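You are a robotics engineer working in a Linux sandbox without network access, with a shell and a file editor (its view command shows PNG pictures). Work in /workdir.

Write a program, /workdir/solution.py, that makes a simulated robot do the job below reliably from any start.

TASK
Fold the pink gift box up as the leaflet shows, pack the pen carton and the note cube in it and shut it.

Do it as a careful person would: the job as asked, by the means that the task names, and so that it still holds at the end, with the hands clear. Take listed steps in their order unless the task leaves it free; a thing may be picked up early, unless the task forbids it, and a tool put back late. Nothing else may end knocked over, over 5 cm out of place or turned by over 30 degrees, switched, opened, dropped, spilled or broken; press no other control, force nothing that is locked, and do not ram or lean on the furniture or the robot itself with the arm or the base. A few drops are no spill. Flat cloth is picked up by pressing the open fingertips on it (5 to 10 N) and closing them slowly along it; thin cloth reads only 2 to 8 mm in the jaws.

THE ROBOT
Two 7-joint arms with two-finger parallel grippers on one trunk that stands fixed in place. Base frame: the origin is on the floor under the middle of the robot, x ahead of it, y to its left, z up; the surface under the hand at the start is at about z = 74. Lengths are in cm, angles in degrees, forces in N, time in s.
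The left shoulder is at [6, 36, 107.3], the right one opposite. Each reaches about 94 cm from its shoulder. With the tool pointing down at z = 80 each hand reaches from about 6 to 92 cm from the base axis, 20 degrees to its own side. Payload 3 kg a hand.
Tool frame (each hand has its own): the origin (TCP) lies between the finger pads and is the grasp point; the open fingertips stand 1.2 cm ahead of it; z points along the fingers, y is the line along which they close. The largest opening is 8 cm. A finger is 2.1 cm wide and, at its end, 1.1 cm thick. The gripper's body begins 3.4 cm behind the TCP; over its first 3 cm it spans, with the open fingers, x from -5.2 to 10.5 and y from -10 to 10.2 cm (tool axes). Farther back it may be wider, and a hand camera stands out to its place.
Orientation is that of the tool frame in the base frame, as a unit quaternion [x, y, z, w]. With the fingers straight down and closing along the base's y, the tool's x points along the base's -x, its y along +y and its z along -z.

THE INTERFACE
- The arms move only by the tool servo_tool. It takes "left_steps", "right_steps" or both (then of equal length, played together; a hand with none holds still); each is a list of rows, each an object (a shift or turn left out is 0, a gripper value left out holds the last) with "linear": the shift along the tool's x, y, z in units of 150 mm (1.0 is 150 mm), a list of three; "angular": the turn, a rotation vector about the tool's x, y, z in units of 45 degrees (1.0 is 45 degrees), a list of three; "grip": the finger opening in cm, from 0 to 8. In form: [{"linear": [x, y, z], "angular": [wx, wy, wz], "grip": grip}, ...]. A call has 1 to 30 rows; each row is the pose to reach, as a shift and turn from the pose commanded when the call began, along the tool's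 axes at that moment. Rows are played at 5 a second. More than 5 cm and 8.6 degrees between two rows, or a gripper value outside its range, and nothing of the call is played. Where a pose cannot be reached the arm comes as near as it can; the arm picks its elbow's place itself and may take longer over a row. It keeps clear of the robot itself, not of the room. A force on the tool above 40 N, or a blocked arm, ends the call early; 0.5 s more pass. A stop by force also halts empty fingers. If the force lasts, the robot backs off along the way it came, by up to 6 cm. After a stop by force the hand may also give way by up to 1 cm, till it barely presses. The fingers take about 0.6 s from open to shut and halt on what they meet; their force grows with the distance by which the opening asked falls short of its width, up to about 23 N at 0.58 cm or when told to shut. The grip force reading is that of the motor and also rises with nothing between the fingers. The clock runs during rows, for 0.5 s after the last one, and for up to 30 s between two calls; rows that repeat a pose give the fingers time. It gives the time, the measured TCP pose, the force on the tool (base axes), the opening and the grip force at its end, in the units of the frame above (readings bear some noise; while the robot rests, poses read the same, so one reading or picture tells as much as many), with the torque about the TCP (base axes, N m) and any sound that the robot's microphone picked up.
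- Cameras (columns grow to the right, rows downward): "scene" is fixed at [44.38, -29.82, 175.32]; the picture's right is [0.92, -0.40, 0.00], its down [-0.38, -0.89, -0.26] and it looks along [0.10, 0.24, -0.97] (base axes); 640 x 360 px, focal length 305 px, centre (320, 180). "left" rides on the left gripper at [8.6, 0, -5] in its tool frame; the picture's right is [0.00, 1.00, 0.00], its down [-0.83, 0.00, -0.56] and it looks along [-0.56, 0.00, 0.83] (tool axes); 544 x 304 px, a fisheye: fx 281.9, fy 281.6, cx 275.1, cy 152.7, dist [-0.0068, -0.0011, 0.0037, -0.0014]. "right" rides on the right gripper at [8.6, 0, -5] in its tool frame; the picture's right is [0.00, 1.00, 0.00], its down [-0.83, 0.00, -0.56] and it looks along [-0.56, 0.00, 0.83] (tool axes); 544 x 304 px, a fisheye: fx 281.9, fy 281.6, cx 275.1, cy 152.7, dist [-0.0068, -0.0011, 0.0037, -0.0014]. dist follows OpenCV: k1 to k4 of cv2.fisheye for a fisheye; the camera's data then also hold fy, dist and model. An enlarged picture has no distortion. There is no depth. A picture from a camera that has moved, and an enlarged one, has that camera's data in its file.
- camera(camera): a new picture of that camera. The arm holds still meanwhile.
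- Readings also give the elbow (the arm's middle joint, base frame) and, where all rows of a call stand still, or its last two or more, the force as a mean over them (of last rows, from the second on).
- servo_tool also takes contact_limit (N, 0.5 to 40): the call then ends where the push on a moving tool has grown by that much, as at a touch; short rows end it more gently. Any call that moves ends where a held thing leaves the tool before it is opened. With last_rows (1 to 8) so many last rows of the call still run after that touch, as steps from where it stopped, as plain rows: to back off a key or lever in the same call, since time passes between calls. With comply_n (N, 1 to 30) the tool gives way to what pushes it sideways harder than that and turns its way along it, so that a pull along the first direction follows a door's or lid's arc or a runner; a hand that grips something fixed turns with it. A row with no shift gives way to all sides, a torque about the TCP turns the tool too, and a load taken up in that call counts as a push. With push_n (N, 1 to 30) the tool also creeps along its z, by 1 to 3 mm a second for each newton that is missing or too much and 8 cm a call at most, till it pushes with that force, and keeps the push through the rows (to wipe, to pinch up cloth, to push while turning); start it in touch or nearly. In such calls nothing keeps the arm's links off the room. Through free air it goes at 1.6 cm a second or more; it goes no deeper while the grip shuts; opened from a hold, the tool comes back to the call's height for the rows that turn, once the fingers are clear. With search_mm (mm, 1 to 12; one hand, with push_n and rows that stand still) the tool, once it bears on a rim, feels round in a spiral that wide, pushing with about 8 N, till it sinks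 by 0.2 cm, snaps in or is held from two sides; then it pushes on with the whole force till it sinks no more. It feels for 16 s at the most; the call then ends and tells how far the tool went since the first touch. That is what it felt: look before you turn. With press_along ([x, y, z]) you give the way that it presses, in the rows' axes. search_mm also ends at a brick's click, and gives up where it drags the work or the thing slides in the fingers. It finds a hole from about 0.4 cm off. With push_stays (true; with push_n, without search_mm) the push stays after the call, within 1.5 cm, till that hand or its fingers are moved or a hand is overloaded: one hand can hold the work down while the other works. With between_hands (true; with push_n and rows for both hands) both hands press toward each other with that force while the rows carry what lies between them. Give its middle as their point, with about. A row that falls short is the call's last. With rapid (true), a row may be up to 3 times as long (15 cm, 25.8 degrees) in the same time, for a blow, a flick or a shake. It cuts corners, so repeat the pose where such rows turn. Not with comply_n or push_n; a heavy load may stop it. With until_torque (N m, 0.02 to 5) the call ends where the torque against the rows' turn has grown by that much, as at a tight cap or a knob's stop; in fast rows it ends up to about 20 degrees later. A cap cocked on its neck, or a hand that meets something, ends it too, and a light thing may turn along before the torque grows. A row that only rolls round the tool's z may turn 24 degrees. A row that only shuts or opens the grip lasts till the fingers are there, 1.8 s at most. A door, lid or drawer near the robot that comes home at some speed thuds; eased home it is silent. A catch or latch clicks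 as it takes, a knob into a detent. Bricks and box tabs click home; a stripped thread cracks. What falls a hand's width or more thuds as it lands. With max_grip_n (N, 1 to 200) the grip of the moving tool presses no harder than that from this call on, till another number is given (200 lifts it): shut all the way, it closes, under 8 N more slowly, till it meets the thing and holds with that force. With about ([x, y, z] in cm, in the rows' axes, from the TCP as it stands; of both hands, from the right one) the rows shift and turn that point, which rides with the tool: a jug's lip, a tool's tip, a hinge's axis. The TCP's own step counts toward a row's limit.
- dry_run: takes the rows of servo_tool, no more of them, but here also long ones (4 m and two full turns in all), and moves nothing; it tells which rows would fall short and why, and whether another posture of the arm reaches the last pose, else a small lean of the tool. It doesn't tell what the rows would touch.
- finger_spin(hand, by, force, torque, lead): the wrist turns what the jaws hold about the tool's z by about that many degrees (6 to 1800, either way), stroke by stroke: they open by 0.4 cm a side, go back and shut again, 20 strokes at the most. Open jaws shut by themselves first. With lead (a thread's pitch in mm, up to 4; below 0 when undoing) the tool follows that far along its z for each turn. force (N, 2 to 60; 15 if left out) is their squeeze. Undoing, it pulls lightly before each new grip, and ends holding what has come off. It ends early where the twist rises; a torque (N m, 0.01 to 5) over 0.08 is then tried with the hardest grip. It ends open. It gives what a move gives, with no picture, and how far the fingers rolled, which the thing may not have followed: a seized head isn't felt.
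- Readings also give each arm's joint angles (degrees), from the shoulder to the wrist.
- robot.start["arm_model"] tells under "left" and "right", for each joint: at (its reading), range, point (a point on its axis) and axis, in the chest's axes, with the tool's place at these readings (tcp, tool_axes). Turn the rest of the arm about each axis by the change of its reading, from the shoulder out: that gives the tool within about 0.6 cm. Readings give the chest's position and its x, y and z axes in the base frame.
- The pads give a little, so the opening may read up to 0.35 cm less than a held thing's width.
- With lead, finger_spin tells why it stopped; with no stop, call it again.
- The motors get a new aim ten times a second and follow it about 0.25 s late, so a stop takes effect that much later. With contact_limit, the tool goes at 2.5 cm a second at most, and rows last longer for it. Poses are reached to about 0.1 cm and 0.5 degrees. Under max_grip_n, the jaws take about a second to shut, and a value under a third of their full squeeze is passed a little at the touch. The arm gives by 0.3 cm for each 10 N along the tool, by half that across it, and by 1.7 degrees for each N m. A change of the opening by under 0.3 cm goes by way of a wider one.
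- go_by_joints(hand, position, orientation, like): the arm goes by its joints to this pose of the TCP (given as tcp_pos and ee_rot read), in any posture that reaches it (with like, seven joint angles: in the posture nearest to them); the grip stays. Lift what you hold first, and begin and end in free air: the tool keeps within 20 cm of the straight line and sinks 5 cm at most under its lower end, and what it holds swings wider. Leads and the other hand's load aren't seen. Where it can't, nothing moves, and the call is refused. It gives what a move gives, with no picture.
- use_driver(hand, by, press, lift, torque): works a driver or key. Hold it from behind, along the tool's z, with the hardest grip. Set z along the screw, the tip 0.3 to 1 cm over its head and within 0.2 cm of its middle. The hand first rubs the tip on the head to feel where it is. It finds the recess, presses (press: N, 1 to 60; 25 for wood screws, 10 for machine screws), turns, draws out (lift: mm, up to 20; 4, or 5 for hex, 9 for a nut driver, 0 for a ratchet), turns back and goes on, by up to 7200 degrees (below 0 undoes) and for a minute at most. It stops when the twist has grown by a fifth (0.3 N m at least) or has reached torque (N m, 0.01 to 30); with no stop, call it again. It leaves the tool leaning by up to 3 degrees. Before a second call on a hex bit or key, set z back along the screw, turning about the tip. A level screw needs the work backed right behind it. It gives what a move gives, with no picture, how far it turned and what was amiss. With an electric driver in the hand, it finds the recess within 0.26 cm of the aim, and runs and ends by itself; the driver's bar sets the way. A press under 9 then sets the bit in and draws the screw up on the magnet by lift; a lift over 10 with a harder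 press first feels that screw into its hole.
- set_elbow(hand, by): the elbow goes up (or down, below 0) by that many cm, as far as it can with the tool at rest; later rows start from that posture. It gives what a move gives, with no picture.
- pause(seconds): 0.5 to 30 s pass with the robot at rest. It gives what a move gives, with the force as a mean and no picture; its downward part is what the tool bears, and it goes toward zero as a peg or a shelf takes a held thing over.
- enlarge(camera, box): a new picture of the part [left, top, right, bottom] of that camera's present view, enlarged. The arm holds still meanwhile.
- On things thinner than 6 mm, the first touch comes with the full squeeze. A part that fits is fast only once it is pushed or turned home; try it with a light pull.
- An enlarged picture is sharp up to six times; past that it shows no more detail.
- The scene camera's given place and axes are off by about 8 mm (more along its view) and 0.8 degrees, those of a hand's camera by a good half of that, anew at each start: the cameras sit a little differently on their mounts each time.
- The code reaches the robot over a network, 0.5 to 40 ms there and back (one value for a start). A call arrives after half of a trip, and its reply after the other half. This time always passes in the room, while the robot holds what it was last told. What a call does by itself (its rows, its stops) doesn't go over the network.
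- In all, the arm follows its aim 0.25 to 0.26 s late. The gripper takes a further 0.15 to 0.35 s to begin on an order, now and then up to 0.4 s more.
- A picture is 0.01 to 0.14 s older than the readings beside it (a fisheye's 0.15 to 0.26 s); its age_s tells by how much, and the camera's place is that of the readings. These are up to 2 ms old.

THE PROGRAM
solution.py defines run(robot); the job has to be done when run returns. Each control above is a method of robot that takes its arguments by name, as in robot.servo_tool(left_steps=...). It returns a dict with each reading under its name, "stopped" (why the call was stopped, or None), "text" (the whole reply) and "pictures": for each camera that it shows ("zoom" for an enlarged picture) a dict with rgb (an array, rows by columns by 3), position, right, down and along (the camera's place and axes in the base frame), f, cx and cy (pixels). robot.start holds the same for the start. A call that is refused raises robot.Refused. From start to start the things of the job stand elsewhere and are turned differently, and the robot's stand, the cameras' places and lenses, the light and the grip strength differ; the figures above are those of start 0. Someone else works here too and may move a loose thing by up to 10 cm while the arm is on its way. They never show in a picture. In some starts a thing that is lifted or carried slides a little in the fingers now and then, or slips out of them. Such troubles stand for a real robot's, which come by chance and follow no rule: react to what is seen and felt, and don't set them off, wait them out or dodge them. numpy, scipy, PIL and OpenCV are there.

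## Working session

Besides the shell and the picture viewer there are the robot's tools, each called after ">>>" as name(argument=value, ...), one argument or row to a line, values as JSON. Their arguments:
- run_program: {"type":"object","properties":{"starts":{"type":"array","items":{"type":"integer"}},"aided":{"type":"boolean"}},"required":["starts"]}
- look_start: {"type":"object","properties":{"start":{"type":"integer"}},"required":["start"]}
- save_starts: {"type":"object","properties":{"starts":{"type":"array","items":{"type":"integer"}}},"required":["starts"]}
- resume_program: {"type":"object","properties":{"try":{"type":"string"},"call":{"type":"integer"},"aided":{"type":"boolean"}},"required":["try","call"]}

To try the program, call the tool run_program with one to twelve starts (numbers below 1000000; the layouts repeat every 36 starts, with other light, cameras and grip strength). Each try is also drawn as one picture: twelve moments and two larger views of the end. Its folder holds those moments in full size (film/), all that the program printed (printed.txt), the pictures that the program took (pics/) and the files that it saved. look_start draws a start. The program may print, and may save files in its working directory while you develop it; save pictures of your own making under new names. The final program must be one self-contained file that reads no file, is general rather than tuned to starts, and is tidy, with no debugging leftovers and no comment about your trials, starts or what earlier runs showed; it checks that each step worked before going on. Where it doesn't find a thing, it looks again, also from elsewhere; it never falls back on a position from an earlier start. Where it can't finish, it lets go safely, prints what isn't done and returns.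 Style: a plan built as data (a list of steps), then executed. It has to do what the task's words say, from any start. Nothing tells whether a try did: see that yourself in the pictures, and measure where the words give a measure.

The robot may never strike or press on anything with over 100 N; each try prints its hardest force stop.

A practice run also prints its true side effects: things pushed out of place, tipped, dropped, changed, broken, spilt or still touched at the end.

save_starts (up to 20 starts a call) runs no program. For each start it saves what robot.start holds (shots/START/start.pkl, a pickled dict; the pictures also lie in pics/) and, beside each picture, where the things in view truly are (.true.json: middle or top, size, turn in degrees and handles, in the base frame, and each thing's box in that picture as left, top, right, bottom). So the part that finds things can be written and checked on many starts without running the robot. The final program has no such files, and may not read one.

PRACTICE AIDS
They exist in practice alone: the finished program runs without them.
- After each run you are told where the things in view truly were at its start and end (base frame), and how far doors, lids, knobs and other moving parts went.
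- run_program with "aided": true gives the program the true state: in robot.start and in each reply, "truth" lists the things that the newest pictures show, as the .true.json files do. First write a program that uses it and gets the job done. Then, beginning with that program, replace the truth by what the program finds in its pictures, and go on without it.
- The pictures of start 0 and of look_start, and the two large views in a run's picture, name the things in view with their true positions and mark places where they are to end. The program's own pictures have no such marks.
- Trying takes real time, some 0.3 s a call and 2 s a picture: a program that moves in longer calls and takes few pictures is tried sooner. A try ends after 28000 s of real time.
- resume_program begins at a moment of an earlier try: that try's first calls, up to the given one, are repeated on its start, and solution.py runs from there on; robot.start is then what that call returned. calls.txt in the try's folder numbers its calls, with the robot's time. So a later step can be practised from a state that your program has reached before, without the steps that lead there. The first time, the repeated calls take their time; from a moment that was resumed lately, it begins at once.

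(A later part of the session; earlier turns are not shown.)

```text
truly, parts that move: pink gift box front wall turns from 90 (shut) to 0 (open) degrees: 0 at the start, 0 to 140.9 on the way, 89.1 at the end; pink gift box right front ear turns from 90 (shut) to 0 (open) degrees: -0 at the start, -9.8 to 138.1 on the way, 89.5 at the end; pink gift box right lid wing turns from 90 (shut) to 0 (open) degrees: 0 at the start, -0.6 to 172 on the way, 99.7 at the end; pink gift box left front ear turns from 90 (shut) to 0 (open) degrees: -0 at the start, -9.8 to 115.2 on the way, 89.5 at the end; pink gift box right back ear turns from 90 (shut) to 0 (open) degrees: 0 at the start, -5.1 to 137.6 on the way, 89.5 at the end; pink gift box lid turns from 90 (shut) to 0 (open) degrees: -0 at the start, -72.1 to 90.9 on the way, 90.9 at the end; pink gift box tuck flap turns from 90 (shut) to 0 (open) degrees: -0 at the start, -0 to 113 on the way, 88.6 at the end; pink gift box right outer wall turns from 90 (shut) to 0 (open) degrees: -0 at the start, -0 to 90.3 on the way, 89.6 at the end
The box is folded, packed and shut.

start 115: the program ran to its end; ended at 736 s after 343 calls; force stops 0; side effects: none; picture: runs/097_start115/film.png
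truly, at the start (base frame, cm): pink gift box middle [54.7, 10.8, 74.1], turned -103.0 degrees; pen carton middle [62.6, 46.2, 74.8], turned -105.0 degrees; pink gift box inside top [55.1, 10.7, 74.3], turned -103.0 degrees; note cube middle [47.0, -18.4, 75.2], turned 5.0 degrees; pink gift box left inner wall middle [58.8, 29.0, 74.1], turned to 0.0 degrees (shut 90.0, open 0.0); pink gift box left wall top middle [58.1, 26.1, 74.1], turned to 0.0 degrees (shut 90.0, open 0.0); pink gift box left front ear middle [49.0, 24.4, 74.1], turned to -0.0 degrees (shut 90.0, open 0.0); pink gift box left outer wall middle [57.5, 23.0, 74.1], turned to -0.0 degrees (shut 90.0, open 0.0); pink gift box left back ear middle [65.7, 20.7, 74.1], turned to 0.0 degrees (shut 90.0, open 0.0); pink gift box front wall middle [46.3, 12.6, 74.1], turned to 0.0 degrees (shut 90.0, open 0.0); pink gift box right back ear middle [60.4, -2.9, 74.1], turned to 0.0 degrees (shut 90.0, open 0.0); pink gift box right lid wing middle [69.2, -3.5, 74.1], turned to 0.0 degrees (shut 90.0, open 0.0); pink gift box right wall top middle [51.3, -4.6, 74.1], turned to 0.0 degrees (shut 90.0, open 0.0); pink gift box right inner wall middle [50.6, -7.5, 74.1], turned to 0.0 degrees (shut 90.0, open 0.0); pink gift box right outer wall middle [51.9, -1.5, 74.1], turned to -0.0 degrees (shut 90.0, open 0.0); pink gift box back wall middle [63.2, 8.9, 74.1], turned to -0.0 degrees (shut 90.0, open 0.0)
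truly, at the end (base frame, cm): pink gift box left wall top middle [54.0, 18.6, 79.7], turned to 81.0 degrees (shut 90.0, open 0.0); pink gift box right wall top middle [54.1, -0.5, 79.7], turned to 80.9 degrees (shut 90.0, open 0.0); pink gift box left outer wall middle [54.0, 18.9, 76.9], turned to 89.6 degrees (shut 90.0, open 0.0); pink gift box right outer wall middle [54.1, -0.8, 76.9], turned to 89.6 degrees (shut 90.0, open 0.0); pink gift box left inner wall middle [54.0, 18.2, 77.1], turned to 98.1 degrees (shut 90.0, open 0.0); pink gift box right inner wall middle [54.1, -0.1, 77.1], turned to 98.2 degrees (shut 90.0, open 0.0); pink gift box right lid wing middle [54.1, 0.5, 77.4], turned to 95.3 degrees (shut 90.0, open 0.0); header sign middle [58.5, -42.5, 78.8], turned 0.0 degrees; pink gift box lid middle [54.1, 9.1, 79.4], turned to 90.9 degrees (shut 90.0, open 0.0); pink gift box front wall middle [48.1, 9.0, 76.9], turned to 89.1 degrees (shut 90.0, open 0.0); pink gift box tuck flap middle [48.4, 9.0, 76.8], turned to 88.6 degrees (shut 90.0, open 0.0); sign holder middle [58.5, -42.5, 75.0], turned -90.0 degrees; pink gift box back wall middle [59.9, 9.1, 76.9], turned to 91.4 degrees (shut 90.0, open 0.0); square bagged notepad middle [56.5, -54.0, 79.6], turned -90.0 degrees; small bagged notepad middle [48.5, -54.0, 78.4], turned -90.0 degrees; small bagged notepad middle [52.5, -54.0, 78.4], turned -90.0 degrees
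truly, parts that move: pink gift box left inner wall turns from 90 (shut) to 0 (open) degrees: 0 at the start, 0 to 109.6 on the way, 98.1 at the end; pink gift box left wall top turns from 90 (shut) to 0 (open) degrees: 0 at the start, -0.1 to 98.1 on the way, 81 at the end; pink gift box left front ear turns from 90 (shut) to 0 (open) degrees: -0 at the start, -11.1 to 122.8 on the way, 89.5 at the end; pink gift box left outer wall turns from 90 (shut) to 0 (open) degrees: -0 at the start, -0 to 90 on the way, 89.6 at the end; pink gift box left back ear turns from 90 (shut) to 0 (open) degrees: 0 at the start, -1.2 to 109 on the way, 89.5 at the end; pink gift box front wall turns from 90 (shut) to 0 (open) degrees: 0 at the start, 0 to 141.5 on the way, 89.1 at the end; pink gift box right back ear turns from 90 (shut) to 0 (open) degrees: 0 at the start, -3.9 to 137.9 on the way, 89.5 at the end; pink gift box right lid wing turns from 90 (shut) to 0 (open) degrees: 0 at the start, 0 to 172 on the way, 95.3 at the end
The box is folded, packed and shut.

start 116: the program ran to its end; ended at 701 s after 327 calls; force stops 0; side effects: none; picture: runs/097_start116/film.png
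truly, at the start (base frame, cm): pink gift box middle [44.5, 6.1, 74.1], turned -93.0 degrees; pen carton middle [66.5, 27.7, 74.8], turned -132.0 degrees; pink gift box inside top [44.9, 6.1, 74.3], turned -93.0 degrees; note cube middle [40.2, -30.6, 75.2], turned 105.0 degrees; pink gift box right lid wing middle [61.3, -5.5, 74.1], turned to 0.0 degrees (shut 90.0, open 0.0); pink gift box right back ear middle [52.4, -6.4, 74.1], turned to 0.0 degrees (shut 90.0, open 0.0); pink gift box left back ear middle [53.6, 17.8, 74.1], turned to 0.0 degrees (shut 90.0, open 0.0); pink gift box right inner wall middle [43.6, -12.6, 74.1], turned to 0.0 degrees (shut 90.0, open 0.0); pink gift box left lid wing middle [62.3, 15.9, 74.1], turned to 0.0 degrees (shut 90.0, open 0.0); pink gift box right wall top middle [43.7, -9.6, 74.1], turned to 0.0 degrees (shut 90.0, open 0.0); pink gift box left wall top middle [45.3, 21.8, 74.1], turned to 0.0 degrees (shut 90.0, open 0.0); pink gift box left inner wall middle [45.5, 24.8, 74.1], turned to 0.0 degrees (shut 90.0, open 0.0); pink gift box left outer wall middle [45.2, 18.7, 74.1], turned to -0.0 degrees (shut 90.0, open 0.0); pink gift box right outer wall middle [43.9, -6.5, 74.1], turned to -0.0 degrees (shut 90.0, open 0.0); pink gift box back wall middle [53.2, 5.7, 74.1], turned to -0.0 degrees (shut 90.0, open 0.0); pink gift box lid middle [61.7, 5.3, 74.1], turned to -0.0 degrees (shut 90.0, open 0.0)
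truly, at the end (base frame, cm): pink gift box right wall top middle [49.7, -9.9, 79.7], turned to 80.7 degrees (shut 90.0, open 0.0); pink gift box left wall top middle [49.6, 9.2, 79.7], turned to 80.9 degrees (shut 90.0, open 0.0); pink gift box right outer wall middle [49.7, -10.2, 76.9], turned to 89.6 degrees (shut 90.0, open 0.0); pink gift box left outer wall middle [49.6, 9.5, 76.9], turned to 89.6 degrees (shut 90.0, open 0.0); pink gift box right inner wall middle [49.7, -9.5, 77.1], turned to 98.5 degrees (shut 90.0, open 0.0); pink gift box left inner wall middle [49.6, 8.8, 77.1], turned to 98.2 degrees (shut 90.0, open 0.0); pink gift box right lid wing middle [49.7, -8.9, 77.4], turned to 93.7 degrees (shut 90.0, open 0.0); pink gift box lid middle [49.7, -0.4, 79.4], turned to 90.9 degrees (shut 90.0, open 0.0); pink gift box front wall middle [43.7, -0.4, 76.9], turned to 89.0 degrees (shut 90.0, open 0.0); pink gift box back wall middle [55.5, -0.3, 76.9], turned to 91.4 degrees (shut 90.0, open 0.0); header sign middle [53.5, -57.5, 78.8], turned 0.0 degrees; sign holder middle [53.5, -57.5, 75.0], turned -90.0 degrees; hook ticket middle [65.6, 55.0, 77.0], turned -90.0 degrees; hook ticket middle [69.2, 55.0, 77.0], turned -90.0 degrees; crayon box middle [54.1, 63.5, 79.7], turned -84.0 degrees; ticket holder middle [69.1, 55.0, 74.9], turned -90.0 degrees
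truly, parts that move: pink gift box right lid wing turns from 90 (shut) to 0 (open) degrees: 0 at the start, -1.2 to 172 on the way, 93.7 at the end; pink gift box right back ear turns from 90 (shut) to 0 (open) degrees: 0 at the start, -4.1 to 138.6 on the way, 89.5 at the end; pink gift box left back ear turns from 90 (shut) to 0 (open) degrees: 0 at the start, -1.2 to 105.7 on the way, 89.5 at the end; pink gift box right inner wall turns from 90 (shut) to 0 (open) degrees: 0 at the start, 0 to 107.2 on the way, 98.5 at the end; pink gift box left lid wing turns from 90 (shut) to 0 (open) degrees: 0 at the start, 0 to 172 on the way, 95.1 at the end; pink gift box right wall top turns from 90 (shut) to 0 (open) degrees: 0 at the start, -0.3 to 99.3 on the way, 80.7 at the end; pink gift box left wall top turns from 90 (shut) to 0 (open) degrees: 0 at the start, 0 to 98.9 on the way, 80.9 at the end; pink gift box left inner wall turns from 90 (shut) to 0 (open) degrees: 0 at the start, 0 to 109.6 on the way, 98.2 at the end
The box is folded, packed and shut.

start 117: the program ran to its end; ended at 725 s after 345 calls; force stops 0; side effects: none; picture: runs/097_start117/film.png
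truly, at the start (base frame, cm): pink gift box middle [49.8, 5.7, 74.1], turned -97.0 degrees; pen carton middle [47.7, 36.9, 74.8], turned 135.0 degrees; pink gift box inside top [50.2, 5.6, 74.3], turned -97.0 degrees; note cube middle [42.0, -29.0, 75.2], turned 71.0 degrees; pink gift box left inner wall middle [52.2, 24.2, 74.1], turned to 0.0 degrees (shut 90.0, open 0.0); pink gift box right inner wall middle [47.4, -12.9, 74.1], turned to 0.0 degrees (shut 90.0, open 0.0); pink gift box right wall top middle [47.8, -9.9, 74.1], turned to 0.0 degrees (shut 90.0, open 0.0); pink gift box left back ear middle [59.8, 16.6, 74.1], turned to 0.0 degrees (shut 90.0, open 0.0); pink gift box left wall top middle [51.8, 21.2, 74.1], turned to 0.0 degrees (shut 90.0, open 0.0); pink gift box right outer wall middle [48.2, -6.8, 74.1], turned to -0.0 degrees (shut 90.0, open 0.0); pink gift box right back ear middle [56.7, -7.4, 74.1], turned to 0.0 degrees (shut 90.0, open 0.0); pink gift box left outer wall middle [51.4, 18.2, 74.1], turned to -0.0 degrees (shut 90.0, open 0.0); pink gift box left lid wing middle [68.4, 14.1, 74.1], turned to 0.0 degrees (shut 90.0, open 0.0); pink gift box right front ear middle [39.8, -5.2, 74.1], turned to -0.0 degrees (shut 90.0, open 0.0); pink gift box right lid wing middle [65.6, -7.2, 74.1], turned to 0.0 degrees (shut 90.0, open 0.0); pink gift box left front ear middle [42.9, 18.8, 74.1], turned to -0.0 degrees (shut 90.0, open 0.0)
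truly, at the end (base frame, cm): pink gift box left wall top middle [51.9, 9.6, 79.7], turned to 80.7 degrees (shut 90.0, open 0.0); pink gift box right wall top middle [52.1, -9.4, 79.7], turned to 81.0 degrees (shut 90.0, open 0.0); pink gift box left outer wall middle [51.9, 10.0, 76.9], turned to 89.6 degrees (shut 90.0, open 0.0); pink gift box right outer wall middle [52.1, -9.7, 76.9], turned to 89.6 degrees (shut 90.0, open 0.0); pink gift box left inner wall middle [51.9, 9.2, 77.1], turned to 98.4 degrees (shut 90.0, open 0.0); pink gift box right inner wall middle [52.1, -9.0, 77.1], turned to 98.1 degrees (shut 90.0, open 0.0); pink gift box right lid wing middle [52.0, -8.4, 77.4], turned to 94.9 degrees (shut 90.0, open 0.0); header sign middle [53.5, -52.5, 78.8], turned 0.0 degrees; pink gift box lid middle [52.0, 0.1, 79.4], turned to 90.9 degrees (shut 90.0, open 0.0); pink gift box front wall middle [46.0, 0.1, 76.9], turned to 89.0 degrees (shut 90.0, open 0.0); sign holder middle [53.5, -52.5, 75.0], turned -90.0 degrees; pink gift box back wall middle [57.8, 0.2, 76.9], turned to 91.4 degrees (shut 90.0, open 0.0); square bagged notepad middle [51.5, -64.0, 79.6], turned -90.0 degrees; small bagged notepad middle [47.5, -64.0, 78.4], turned -90.0 degrees; square bagged notepad middle [55.5, -64.0, 79.6], turned -90.0 degrees; small bagged notepad middle [43.5, -64.0, 78.4], turned -90.0 degrees
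truly, parts that move: pink gift box left inner wall turns from 90 (shut) to 0 (open) degrees: 0 at the start, 0 to 108.8 on the way, 98.4 at the end; pink gift box right inner wall turns from 90 (shut) to 0 (open) degrees: 0 at the start, 0 to 108.4 on the way, 98.1 at the end; pink gift box right wall top turns from 90 (shut) to 0 (open) degrees: 0 at the start, -0.3 to 98.7 on the way, 81 at the end; pink gift box left back ear turns from 90 (shut) to 0 (open) degrees: 0 at the start, -1.2 to 106.8 on the way, 89.5 at the end; pink gift box left wall top turns from 90 (shut) to 0 (open) degrees: 0 at the start, 0 to 98.4 on the way, 80.7 at the end; pink gift box right outer wall turns from 90 (shut) to 0 (open) degrees: -0 at the start, -0.1 to 89.9 on the way, 89.6 at the end; pink gift box right back ear turns from 90 (shut) to 0 (open) degrees: 0 at the start, -3.9 to 137.5 on the way, 89.5 at the end; pink gift box left outer wall turns from 90 (shut) to 0 (open) degrees: -0 at the start, -0 to 90 on the way, 89.6 at the end
The box is folded, packed and shut.

start 118: the program ran to its end; ended at 715 s after 339 calls; force stops 0; side effects: none; picture: runs/097_start118/film.png
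truly, at the start (base frame, cm): pink gift box middle [51.7, 0.5, 74.1], turned -125.0 degrees; pen carton middle [61.9, 36.9, 74.8], turned 61.0 degrees; pink gift box inside top [52.0, 0.3, 74.3], turned -125.0 degrees; note cube middle [46.0, -26.1, 75.2], turned -48.0 degrees; pink gift box right lid wing middle [59.5, -18.2, 74.1], turned to 0.0 degrees (shut 90.0, open 0.0); pink gift box right back ear middle [51.6, -14.3, 74.1], turned to 0.0 degrees (shut 90.0, open 0.0); pink gift box tuck flap middle [72.2, -14.1, 74.1], turned to -0.0 degrees (shut 90.0, open 0.0); pink gift box left inner wall middle [62.5, 15.8, 74.1], turned to 0.0 degrees (shut 90.0, open 0.0); pink gift box left front ear middle [51.7, 15.3, 74.1], turned to -0.0 degrees (shut 90.0, open 0.0); pink gift box lid middle [65.6, -9.4, 74.1], turned to -0.0 degrees (shut 90.0, open 0.0); pink gift box left wall top middle [60.8, 13.3, 74.1], turned to 0.0 degrees (shut 90.0, open 0.0); pink gift box left outer wall middle [59.0, 10.8, 74.1], turned to -0.0 degrees (shut 90.0, open 0.0); pink gift box back wall middle [58.7, -4.5, 74.1], turned to -0.0 degrees (shut 90.0, open 0.0); pink gift box right wall top middle [42.6, -12.3, 74.1], turned to 0.0 degrees (shut 90.0, open 0.0); pink gift box right inner wall middle [40.8, -14.7, 74.1], turned to 0.0 degrees (shut 90.0, open 0.0); pink gift box right outer wall middle [44.3, -9.8, 74.1], turned to -0.0 degrees (shut 90.0, open 0.0)
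truly, at the end (base frame, cm): pink gift box left wall top middle [54.7, 9.1, 79.7], turned to 80.8 degrees (shut 90.0, open 0.0); pink gift box right wall top middle [54.9, -10.0, 79.7], turned to 81.3 degrees (shut 90.0, open 0.0); pink gift box left outer wall middle [54.7, 9.4, 76.9], turned to 89.6 degrees (shut 90.0, open 0.0); pink gift box right outer wall middle [54.9, -10.3, 76.9], turned to 89.6 degrees (shut 90.0, open 0.0); pink gift box left inner wall middle [54.7, 8.7, 77.1], turned to 98.3 degrees (shut 90.0, open 0.0); pink gift box right inner wall middle [54.9, -9.6, 77.1], turned to 97.9 degrees (shut 90.0, open 0.0); pink gift box right lid wing middle [54.8, -9.0, 77.4], turned to 95.1 degrees (shut 90.0, open 0.0); pink gift box lid middle [54.8, -0.4, 79.4], turned to 90.9 degrees (shut 90.0, open 0.0); pink gift box front wall middle [48.8, -0.5, 76.9], turned to 89.1 degrees (shut 90.0, open 0.0); pink gift box tuck flap middle [49.1, -0.5, 76.8], turned to 88.6 degrees (shut 90.0, open 0.0); pink gift box back wall middle [60.6, -0.4, 76.9], turned to 91.4 degrees (shut 90.0, open 0.0); header sign middle [53.5, -57.5, 78.8], turned 0.0 degrees; sign holder middle [53.5, -57.5, 75.0], turned -90.0 degrees; hook ticket middle [65.6, 55.0, 77.0], turned -90.0 degrees; hook ticket middle [69.2, 55.0, 77.0], turned -90.0 degrees; ticket holder middle [69.1, 55.0, 74.9], turned -90.0 degrees
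truly, parts that move: pink gift box right lid wing turns from 90 (shut) to 0 (open) degrees: 0 at the start, 0 to 172 on the way, 95.1 at the end; pink gift box right back ear turns from 90 (shut) to 0 (open) degrees: 0 at the start, -4 to 137.2 on the way, 89.5 at the end; pink gift box tuck flap turns from 90 (shut) to 0 (open) degrees: -0 at the start, -0 to 112.3 on the way, 88.6 at the end; pink gift box left inner wall turns from 90 (shut) to 0 (open) degrees: 0 at the start, 0 to 113.5 on the way, 98.3 at the end; pink gift box left front ear turns from 90 (shut) to 0 (open) degrees: -0 at the start, -7.6 to 112.7 on the way, 89.5 at the end; pink gift box lid turns from 90 (shut) to 0 (open) degrees: -0 at the start, -70.9 to 90.9 on the way, 90.9 at the end; pink gift box left wall top turns from 90 (shut) to 0 (open) degrees: 0 at the start, -0.1 to 98.6 on the way, 80.8 at the end; pink gift box left outer wall turns from 90 (shut) to 0 (open) degrees: -0 at the start, -0 to 90.1 on the way, 89.6 at the end
The box is folded, packed and shut.

start 119: the program ran to its end; ended at 774 s after 370 calls; force stops 0; side effects: none; picture: runs/097_start119/film.png
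truly, at the start (base frame, cm): pink gift box middle [55.0, -5.7, 74.1], turned -97.0 degrees; pen carton middle [57.6, 25.2, 74.8], turned 177.0 degrees; pink gift box inside top [55.4, -5.8, 74.3], turned -97.0 degrees; note cube middle [66.1, -30.0, 75.2], turned 160.0 degrees; pink gift box right back ear middle [62.0, -18.8, 74.1], turned to 0.0 degrees (shut 90.0, open 0.0); pink gift box right inner wall middle [52.7, -24.3, 74.1], turned to 0.0 degrees (shut 90.0, open 0.0); pink gift box right wall top middle [53.1, -21.3, 74.1], turned to 0.0 degrees (shut 90.0, open 0.0); pink gift box left inner wall middle [57.2, 12.9, 74.1], turned to 0.0 degrees (shut 90.0, open 0.0); pink gift box right lid wing middle [70.8, -18.5, 74.1], turned to 0.0 degrees (shut 90.0, open 0.0); pink gift box left wall top middle [56.9, 9.8, 74.1], turned to 0.0 degrees (shut 90.0, open 0.0); pink gift box right outer wall middle [53.4, -18.2, 74.1], turned to -0.0 degrees (shut 90.0, open 0.0); pink gift box left outer wall middle [56.5, 6.8, 74.1], turned to -0.0 degrees (shut 90.0, open 0.0); pink gift box left front ear middle [48.0, 7.3, 74.1], turned to -0.0 degrees (shut 90.0, open 0.0); header sign middle [58.5, -52.5, 78.8], turned 0.0 degrees; pink gift box left back ear middle [64.9, 5.2, 74.1], turned to 0.0 degrees (shut 90.0, open 0.0); pink gift box right front ear middle [45.0, -16.7, 74.1], turned to -0.0 degrees (shut 90.0, open 0.0)
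truly, at the end (base frame, cm): pink gift box right wall top middle [54.7, -9.9, 79.7], turned to 81.8 degrees (shut 90.0, open 0.0); pink gift box left wall top middle [54.6, 9.2, 79.7], turned to 81.1 degrees (shut 90.0, open 0.0); pink gift box right outer wall middle [54.7, -10.2, 76.9], turned to 89.5 degrees (shut 90.0, open 0.0); pink gift box left outer wall middle [54.6, 9.5, 76.9], turned to 89.6 degrees (shut 90.0, open 0.0); pink gift box right inner wall middle [54.7, -9.5, 77.0], turned to 97.4 degrees (shut 90.0, open 0.0); pink gift box left inner wall middle [54.6, 8.8, 77.1], turned to 98.0 degrees (shut 90.0, open 0.0); pink gift box right lid wing middle [54.6, -8.9, 77.4], turned to 94.4 degrees (shut 90.0, open 0.0); header sign middle [58.5, -52.5, 78.8], turned 0.0 degrees; pink gift box lid middle [54.7, -0.3, 79.4], turned to 90.9 degrees (shut 90.0, open 0.0); pink gift box front wall middle [48.7, -0.3, 76.9], turned to 89.1 degrees (shut 90.0, open 0.0); pink gift box tuck flap middle [49.0, -0.3, 76.8], turned to 88.6 degrees (shut 90.0, open 0.0); sign holder middle [58.5, -52.5, 75.0], turned -90.0 degrees; pink gift box back wall middle [60.5, -0.3, 76.9], turned to 91.4 degrees (shut 90.0, open 0.0); square bagged notepad middle [56.5, -64.0, 79.6], turned -90.0 degrees; small bagged notepad middle [48.5, -64.0, 78.4], turned -90.0 degrees; small bagged notepad middle [52.5, -64.0, 78.4], turned -90.0 degrees
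truly, parts that move: pink gift box right back ear turns from 90 (shut) to 0 (open) degrees: 0 at the start, -3.9 to 136.2 on the way, 89.5 at the end; pink gift box right inner wall turns from 90 (shut) to 0 (open) degrees: 0 at the start, 0 to 107.9 on the way, 97.4 at the end; pink gift box right wall top turns from 90 (shut) to 0 (open) degrees: 0 at the start, -0.4 to 99.2 on the way, 81.8 at the end; pink gift box left inner wall turns from 90 (shut) to 0 (open) degrees: 0 at the start, 0 to 112 on the way, 98 at the end; pink gift box right lid wing turns from 90 (shut) to 0 (open) degrees: 0 at the start, 0 to 172 on the way, 94.4 at the end; pink gift box left wall top turns from 90 (shut) to 0 (open) degrees: 0 at the start, 0 to 97.8 on the way, 81.1 at the end; pink gift box right outer wall turns from 90 (shut) to 0 (open) degrees: -0 at the start, -0 to 90.4 on the way, 89.5 at the end; pink gift box left outer wall turns from 90 (shut) to 0 (open) degrees: -0 at the start, -0 to 90.1 on the way, 89.6 at the end
The box is folded, packed and shut.

start 120: the program ran to its end; ended at 691 s after 324 calls; force stops 0; side effects: none; picture: runs/097_start120/film.png
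truly, at the start (base frame, cm): pink gift box middle [58.7, 15.3, 74.1], turned -85.0 degrees; pen carton middle [61.6, 46.7, 74.8], turned -111.0 degrees; pink gift box inside top [59.1, 15.3, 74.3], turned -85.0 degrees; note cube middle [74.3, -12.8, 75.2], turned 143.0 degrees; pink gift box left front ear middle [49.1, 26.6, 74.1], turned to -0.0 degrees (shut 90.0, open 0.0); pink gift box left wall top middle [57.3, 30.9, 74.1], turned to 0.0 degrees (shut 90.0, open 0.0); pink gift box left inner wall middle [57.0, 33.9, 74.1], turned to 0.0 degrees (shut 90.0, open 0.0); pink gift box left outer wall middle [57.6, 27.8, 74.1], turned to -0.0 degrees (shut 90.0, open 0.0); pink gift box front wall middle [50.1, 14.5, 74.1], turned to 0.0 degrees (shut 90.0, open 0.0); pink gift box right inner wall middle [60.4, -3.3, 74.1], turned to 0.0 degrees (shut 90.0, open 0.0); pink gift box right wall top middle [60.2, -0.3, 74.1], turned to 0.0 degrees (shut 90.0, open 0.0); pink gift box left back ear middle [66.1, 28.1, 74.1], turned to 0.0 degrees (shut 90.0, open 0.0); pink gift box right outer wall middle [59.9, 2.7, 74.1], turned to -0.0 degrees (shut 90.0, open 0.0); pink gift box right front ear middle [51.4, 2.5, 74.1], turned to -0.0 degrees (shut 90.0, open 0.0); pink gift box right back ear middle [68.3, 4.0, 74.1], turned to 0.0 degrees (shut 90.0, open 0.0); pink gift box back wall middle [67.4, 16.1, 74.1], turned to -0.0 degrees (shut 90.0, open 0.0)
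truly, at the end (base frame, cm): pink gift box left wall top middle [54.1, 18.4, 79.7], turned to 81.3 degrees (shut 90.0, open 0.0); pink gift box right wall top middle [54.1, -0.7, 79.7], turned to 81.5 degrees (shut 90.0, open 0.0); pink gift box left outer wall middle [54.1, 18.7, 76.9], turned to 89.6 degrees (shut 90.0, open 0.0); pink gift box right outer wall middle [54.1, -1.0, 76.9], turned to 89.6 degrees (shut 90.0, open 0.0); pink gift box left inner wall middle [54.1, 18.0, 77.1], turned to 97.9 degrees (shut 90.0, open 0.0); pink gift box right inner wall middle [54.1, -0.3, 77.0], turned to 97.7 degrees (shut 90.0, open 0.0); pink gift box right lid wing middle [54.0, 0.3, 77.4], turned to 95.2 degrees (shut 90.0, open 0.0); pink gift box lid middle [54.1, 8.8, 79.4], turned to 90.9 degrees (shut 90.0, open 0.0); header sign middle [63.5, -42.5, 78.8], turned 0.0 degrees; pink gift box front wall middle [48.1, 8.8, 76.9], turned to 89.0 degrees (shut 90.0, open 0.0); pink gift box tuck flap middle [48.4, 8.8, 76.8], turned to 88.6 degrees (shut 90.0, open 0.0); pink gift box back wall middle [59.9, 8.8, 76.9], turned to 91.4 degrees (shut 90.0, open 0.0); sign holder middle [63.5, -42.5, 75.0], turned -90.0 degrees; small bagged notepad middle [53.5, -54.0, 78.4], turned -90.0 degrees; small bagged notepad middle [57.5, -54.0, 78.4], turned -90.0 degrees; square bagged notepad middle [61.5, -54.0, 79.6], turned -90.0 degrees
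truly, parts that move: pink gift box left front ear turns from 90 (shut) to 0 (open) degrees: -0 at the start, -8.9 to 117.1 on the way, 89.5 at the end; pink gift box left wall top turns from 90 (shut) to 0 (open) degrees: 0 at the start, 0 to 98.5 on the way, 81.3 at the end; pink gift box left inner wall turns from 90 (shut) to 0 (open) degrees: 0 at the start, 0 to 108.6 on the way, 97.9 at the end; pink gift box left outer wall turns from 90 (shut) to 0 (open) degrees: -0 at the start, -0 to 90 on the way, 89.6 at the end; pink gift box front wall turns from 90 (shut) to 0 (open) degrees: 0 at the start, 0 to 140.4 on the way, 89 at the end; pink gift box right inner wall turns from 90 (shut) to 0 (open) degrees: 0 at the start, 0 to 110.1 on the way, 97.7 at the end; pink gift box right wall top turns from 90 (shut) to 0 (open) degrees: 0 at the start, -0.2 to 99.3 on the way, 81.5 at the end; pink gift box left back ear turns from 90 (shut) to 0 (open) degrees: 0 at the start, -1.2 to 107.6 on the way, 89.5 at the end
The box is folded, packed and shut.

start 121: the program ran to its end; ended at 696 s after 327 calls; force stops 1, the hardest at 40 N; side effects: none; picture: runs/097_start121/film.png
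truly, at the start (base frame, cm): pink gift box middle [56.1, 6.7, 74.1], turned -79.0 degrees; pen carton middle [70.1, 36.8, 74.8], turned 115.0 degrees; pink gift box inside top [56.4, 6.8, 74.3], turned -79.0 degrees; note cube middle [57.2, -26.5, 75.2], turned -35.0 degrees; pink gift box left inner wall middle [52.5, 25.1, 74.1], turned to 0.0 degrees (shut 90.0, open 0.0); pink gift box right inner wall middle [59.6, -11.6, 74.1], turned to 0.0 degrees (shut 90.0, open 0.0); pink gift box left wall top middle [53.0, 22.1, 74.1], turned to 0.0 degrees (shut 90.0, open 0.0); pink gift box right wall top middle [59.1, -8.7, 74.1], turned to 0.0 degrees (shut 90.0, open 0.0); pink gift box right front ear middle [50.0, -6.8, 74.1], turned to -0.0 degrees (shut 90.0, open 0.0); pink gift box right outer wall middle [58.5, -5.6, 74.1], turned to -0.0 degrees (shut 90.0, open 0.0); pink gift box left outer wall middle [53.6, 19.1, 74.1], turned to -0.0 degrees (shut 90.0, open 0.0); pink gift box left back ear middle [62.1, 20.2, 74.1], turned to 0.0 degrees (shut 90.0, open 0.0); pink gift box left front ear middle [45.4, 17.0, 74.1], turned to -0.0 degrees (shut 90.0, open 0.0); pink gift box right back ear middle [66.7, -3.5, 74.1], turned to 0.0 degrees (shut 90.0, open 0.0); pink gift box left lid wing middle [71.0, 20.6, 74.1], turned to 0.0 degrees (shut 90.0, open 0.0); pink gift box front wall middle [47.6, 5.1, 74.1], turned to 0.0 degrees (shut 90.0, open 0.0)
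truly, at the end (base frame, cm): pink gift box left wall top middle [54.2, 9.4, 79.7], turned to 81.6 degrees (shut 90.0, open 0.0); pink gift box right wall top middle [54.3, -9.6, 79.7], turned to 81.6 degrees (shut 90.0, open 0.0); pink gift box left outer wall middle [54.2, 9.8, 76.9], turned to 89.6 degrees (shut 90.0, open 0.0); pink gift box right outer wall middle [54.3, -9.9, 76.9], turned to 89.6 degrees (shut 90.0, open 0.0); pink gift box left inner wall middle [54.2, 9.0, 77.0], turned to 97.6 degrees (shut 90.0, open 0.0); pink gift box right inner wall middle [54.3, -9.2, 77.0], turned to 97.6 degrees (shut 90.0, open 0.0); pink gift box right lid wing middle [54.2, -8.6, 77.4], turned to 94.1 degrees (shut 90.0, open 0.0); header sign middle [58.5, -52.5, 78.8], turned 0.0 degrees; pink gift box lid middle [54.2, -0.1, 79.4], turned to 90.9 degrees (shut 90.0, open 0.0); pink gift box front wall middle [48.3, -0.1, 76.9], turned to 89.0 degrees (shut 90.0, open 0.0); pink gift box tuck flap middle [48.6, -0.1, 76.8], turned to 88.6 degrees (shut 90.0, open 0.0); sign holder middle [58.5, -52.5, 75.0], turned -90.0 degrees; pink gift box back wall middle [60.1, -0.1, 76.9], turned to 91.4 degrees (shut 90.0, open 0.0); square bagged notepad middle [56.5, -64.0, 79.6], turned -90.0 degrees; small bagged notepad middle [48.5, -64.0, 78.4], turned -90.0 degrees; small bagged notepad middle [52.5, -64.0, 78.4], turned -90.0 degrees
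truly, parts that move: pink gift box left inner wall turns from 90 (shut) to 0 (open) degrees: 0 at the start, 0 to 110 on the way, 97.6 at the end; pink gift box right inner wall turns from 90 (shut) to 0 (open) degrees: 0 at the start, 0 to 108.3 on the way, 97.6 at the end; pink gift box left wall top turns from 90 (shut) to 0 (open) degrees: 0 at the start, 0 to 98.6 on the way, 81.6 at the end; pink gift box right wall top turns from 90 (shut) to 0 (open) degrees: 0 at the start, -0.3 to 99.3 on the way, 81.6 at the end; pink gift box right front ear turns from 90 (shut) to 0 (open) degrees: -0 at the start, -9.4 to 141.5 on the way, 89.5 at the end; pink gift box right outer wall turns from 90 (shut) to 0 (open) degrees: -0 at the start, -0 to 90.4 on the way, 89.6 at the end; pink gift box left outer wall turns from 90 (shut) to 0 (open) degrees: -0 at the start, -0 to 90 on the way, 89.6 at the end; pink gift box left back ear turns from 90 (shut) to 0 (open) degrees: 0 at the start, -1.1 to 107.4 on the way, 89.5 at the end
The box is folded, packed and shut.

start 122: the program ran to its end; ended at 698 s after 319 calls; force stops 0; side effects: none; picture: runs/097_start122/film.png
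truly, at the start (base frame, cm): pink gift box middle [47.5, 0.1, 74.1], turned -84.0 degrees; pen carton middle [59.0, 25.3, 74.8], turned 1.0 degrees; pink gift box inside top [47.9, 0.1, 74.3], turned -84.0 degrees; note cube middle [49.9, -31.0, 75.2], turned 36.0 degrees; pink gift box left lid wing middle [63.7, 12.4, 74.1], turned to 0.0 degrees (shut 90.0, open 0.0); pink gift box left back ear middle [54.8, 12.9, 74.1], turned to 0.0 degrees (shut 90.0, open 0.0); pink gift box left inner wall middle [45.7, 18.7, 74.1], turned to 0.0 degrees (shut 90.0, open 0.0); pink gift box left wall top middle [46.0, 15.7, 74.1], turned to 0.0 degrees (shut 90.0, open 0.0); pink gift box left outer wall middle [46.3, 12.6, 74.1], turned to -0.0 degrees (shut 90.0, open 0.0); pink gift box right inner wall middle [49.4, -18.6, 74.1], turned to 0.0 degrees (shut 90.0, open 0.0); pink gift box right wall top middle [49.1, -15.5, 74.1], turned to 0.0 degrees (shut 90.0, open 0.0); pink gift box right back ear middle [57.2, -11.1, 74.1], turned to 0.0 degrees (shut 90.0, open 0.0); pink gift box right outer wall middle [48.8, -12.5, 74.1], turned to -0.0 degrees (shut 90.0, open 0.0); pink gift box lid middle [64.6, 1.8, 74.1], turned to -0.0 degrees (shut 90.0, open 0.0); pink gift box right lid wing middle [65.8, -8.9, 74.1], turned to 0.0 degrees (shut 90.0, open 0.0); hook ticket middle [65.6, 55.0, 77.0], turned -90.0 degrees
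truly, at the end (base frame, cm): pink gift box right wall top middle [52.2, -9.5, 79.7], turned to 81.3 degrees (shut 90.0, open 0.0); pink gift box left wall top middle [52.3, 9.5, 79.7], turned to 80.9 degrees (shut 90.0, open 0.0); pink gift box right outer wall middle [52.2, -9.8, 76.9], turned to 89.6 degrees (shut 90.0, open 0.0); pink gift box left outer wall middle [52.3, 9.9, 76.9], turned to 89.6 degrees (shut 90.0, open 0.0); pink gift box right inner wall middle [52.2, -9.1, 77.1], turned to 97.9 degrees (shut 90.0, open 0.0); pink gift box left inner wall middle [52.3, 9.2, 77.1], turned to 98.3 degrees (shut 90.0, open 0.0); pink gift box right lid wing middle [52.2, -8.5, 77.4], turned to 94.0 degrees (shut 90.0, open 0.0); pink gift box lid middle [52.3, 0.0, 79.4], turned to 90.9 degrees (shut 90.0, open 0.0); pink gift box front wall middle [46.3, 0.0, 76.9], turned to 89.0 degrees (shut 90.0, open 0.0); pink gift box tuck flap middle [46.6, 0.0, 76.8], turned to 88.6 degrees (shut 90.0, open 0.0); pink gift box back wall middle [58.1, 0.0, 76.9], turned to 91.4 degrees (shut 90.0, open 0.0); header sign middle [53.5, -57.5, 78.8], turned 0.0 degrees; sign holder middle [53.5, -57.5, 75.0], turned -90.0 degrees; hook ticket middle [65.6, 55.0, 77.0], turned -90.0 degrees; hook ticket middle [69.2, 55.0, 77.0], turned -90.0 degrees; crayon box middle [54.1, 63.5, 79.7], turned -84.0 degrees
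truly, parts that move: pink gift box left lid wing turns from 90 (shut) to 0 (open) degrees: 0 at the start, 0 to 172 on the way, 95.3 at the end; pink gift box left back ear turns from 90 (shut) to 0 (open) degrees: 0 at the start, -1.1 to 107.8 on the way, 89.5 at the end; pink gift box left inner wall turns from 90 (shut) to 0 (open) degrees: 0 at the start, 0 to 110.3 on the way, 98.3 at the end; pink gift box left wall top turns from 90 (shut) to 0 (open) degrees: 0 at the start, 0 to 98.7 on the way, 80.9 at the end; pink gift box left outer wall turns from 90 (shut) to 0 (open) degrees: -0 at the start, -0 to 90.5 on the way, 89.6 at the end; pink gift box right inner wall turns from 90 (shut) to 0 (open) degrees: 0 at the start, 0 to 109.2 on the way, 97.9 at the end; pink gift box right wall top turns from 90 (shut) to 0 (open) degrees: 0 at the start, -0.3 to 99.3 on the way, 81.3 at the end; pink gift box right back ear turns from 90 (shut) to 0 (open) degrees: 0 at the start, -3.9 to 135.9 on the way, 89.5 at the end
The box is folded, packed and shut.

start 123: the program ran to its end; ended at 713 s after 339 calls; force stops 0; side effects: none; picture: runs/097_start123/film.png
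truly, at the start (base frame, cm): pink gift box middle [54.7, 2.2, 74.1], turned -70.0 degrees; pen carton middle [52.6, 32.2, 74.8], turned 158.0 degrees; pink gift box inside top [55.1, 2.4, 74.3], turned -70.0 degrees; note cube middle [43.8, -20.6, 75.2], turned 89.0 degrees; pink gift box right inner wall middle [61.3, -15.3, 74.1], turned to 0.0 degrees (shut 90.0, open 0.0); pink gift box right wall top middle [60.2, -12.5, 74.1], turned to 0.0 degrees (shut 90.0, open 0.0); pink gift box right outer wall middle [59.1, -9.6, 74.1], turned to -0.0 degrees (shut 90.0, open 0.0); pink gift box right back ear middle [66.9, -6.2, 74.1], turned to 0.0 degrees (shut 90.0, open 0.0); pink gift box left inner wall middle [48.2, 19.8, 74.1], turned to 0.0 degrees (shut 90.0, open 0.0); pink gift box right front ear middle [51.0, -12.1, 74.1], turned to -0.0 degrees (shut 90.0, open 0.0); pink gift box left back ear middle [58.5, 16.5, 74.1], turned to 0.0 degrees (shut 90.0, open 0.0); pink gift box left wall top middle [49.3, 16.9, 74.1], turned to 0.0 degrees (shut 90.0, open 0.0); pink gift box left outer wall middle [50.4, 14.0, 74.1], turned to -0.0 degrees (shut 90.0, open 0.0); pink gift box left lid wing middle [67.2, 18.3, 74.1], turned to 0.0 degrees (shut 90.0, open 0.0); pink gift box right lid wing middle [74.7, -1.8, 74.1], turned to 0.0 degrees (shut 90.0, open 0.0); pink gift box left front ear middle [42.6, 10.6, 74.1], turned to -0.0 degrees (shut 90.0, open 0.0)
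truly, at the end (base frame, cm): pink gift box left wall top middle [53.9, 9.5, 79.7], turned to 80.9 degrees (shut 90.0, open 0.0); pink gift box right wall top middle [54.3, -9.5, 79.7], turned to 80.9 degrees (shut 90.0, open 0.0); pink gift box left outer wall middle [53.9, 9.8, 76.9], turned to 89.6 degrees (shut 90.0, open 0.0); pink gift box right outer wall middle [54.3, -9.9, 76.9], turned to 89.6 degrees (shut 90.0, open 0.0); pink gift box left inner wall middle [53.9, 9.1, 77.1], turned to 98.2 degrees (shut 90.0, open 0.0); pink gift box right inner wall middle [54.3, -9.2, 77.1], turned to 98.3 degrees (shut 90.0, open 0.0); pink gift box right lid wing middle [54.3, -8.6, 77.4], turned to 94.7 degrees (shut 90.0, open 0.0); header sign middle [58.5, -52.5, 78.8], turned 0.0 degrees; pink gift box lid middle [54.1, 0.0, 79.4], turned to 90.9 degrees (shut 90.0, open 0.0); pink gift box front wall middle [48.2, -0.2, 76.9], turned to 89.0 degrees (shut 90.0, open 0.0); pink gift box tuck flap middle [48.5, -0.1, 76.8], turned to 88.6 degrees (shut 90.0, open 0.0); sign holder middle [58.5, -52.5, 75.0], turned -90.0 degrees; pink gift box back wall middle [59.9, 0.1, 76.9], turned to 91.4 degrees (shut 90.0, open 0.0); square bagged notepad middle [56.5, -64.0, 79.6], turned -90.0 degrees; small bagged notepad middle [48.5, -64.0, 78.4], turned -90.0 degrees; small bagged notepad middle [52.5, -64.0, 78.4], turned -90.0 degrees
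truly, parts that move: pink gift box right inner wall turns from 90 (shut) to 0 (open) degrees: 0 at the start, 0 to 109.4 on the way, 98.3 at the end; pink gift box right wall top turns from 90 (shut) to 0 (open) degrees: 0 at the start, -0.3 to 99.1 on the way, 80.9 at the end; pink gift box right outer wall turns from 90 (shut) to 0 (open) degrees: -0 at the start, -0 to 90.4 on the way, 89.6 at the end; pink gift box right back ear turns from 90 (shut) to 0 (open) degrees: 0 at the start, -4.1 to 137 on the way, 89.5 at the end; pink gift box left inner wall turns from 90 (shut) to 0 (open) degrees: 0 at the start, 0 to 109.9 on the way, 98.2 at the end; pink gift box right front ear turns from 90 (shut) to 0 (open) degrees: -0 at the start, -8.5 to 140.9 on the way, 89.5 at the end; pink gift box left back ear turns from 90 (shut) to 0 (open) degrees: 0 at the start, -1.2 to 106.3 on the way, 89.5 at the end; pink gift box left wall top turns from 90 (shut) to 0 (open) degrees: 0 at the start, 0 to 98.6 on the way, 80.9 at the end
The box is folded, packed and shut.
```

```bash
cd /workdir; ls; ls runs | tail -30; ls runs/097_start112; cat runs/097_start112/printed.txt | tail -30
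```

```text
__pycache__
dev
pics
runs
shots
solution.py
src
start0
095_start100
095_start101
095_start102
095_start103
095_start104
095_start105
095_start106
095_start107
095_start108
095_start109
095_start110
095_start111
096_start23
096_start31
096_start50
096_start55
096_start57
096_start63
097_start112
097_start113
097_start114
097_start115
097_start116
097_start117
097_start118
097_start119
097_start120
097_start121
097_start122
097_start123
calls.txt
film
film.png
pics
printed.txt
solution.py
Could not shut the lid: the tuck flap does not go in.
Not done: shut the lid
```

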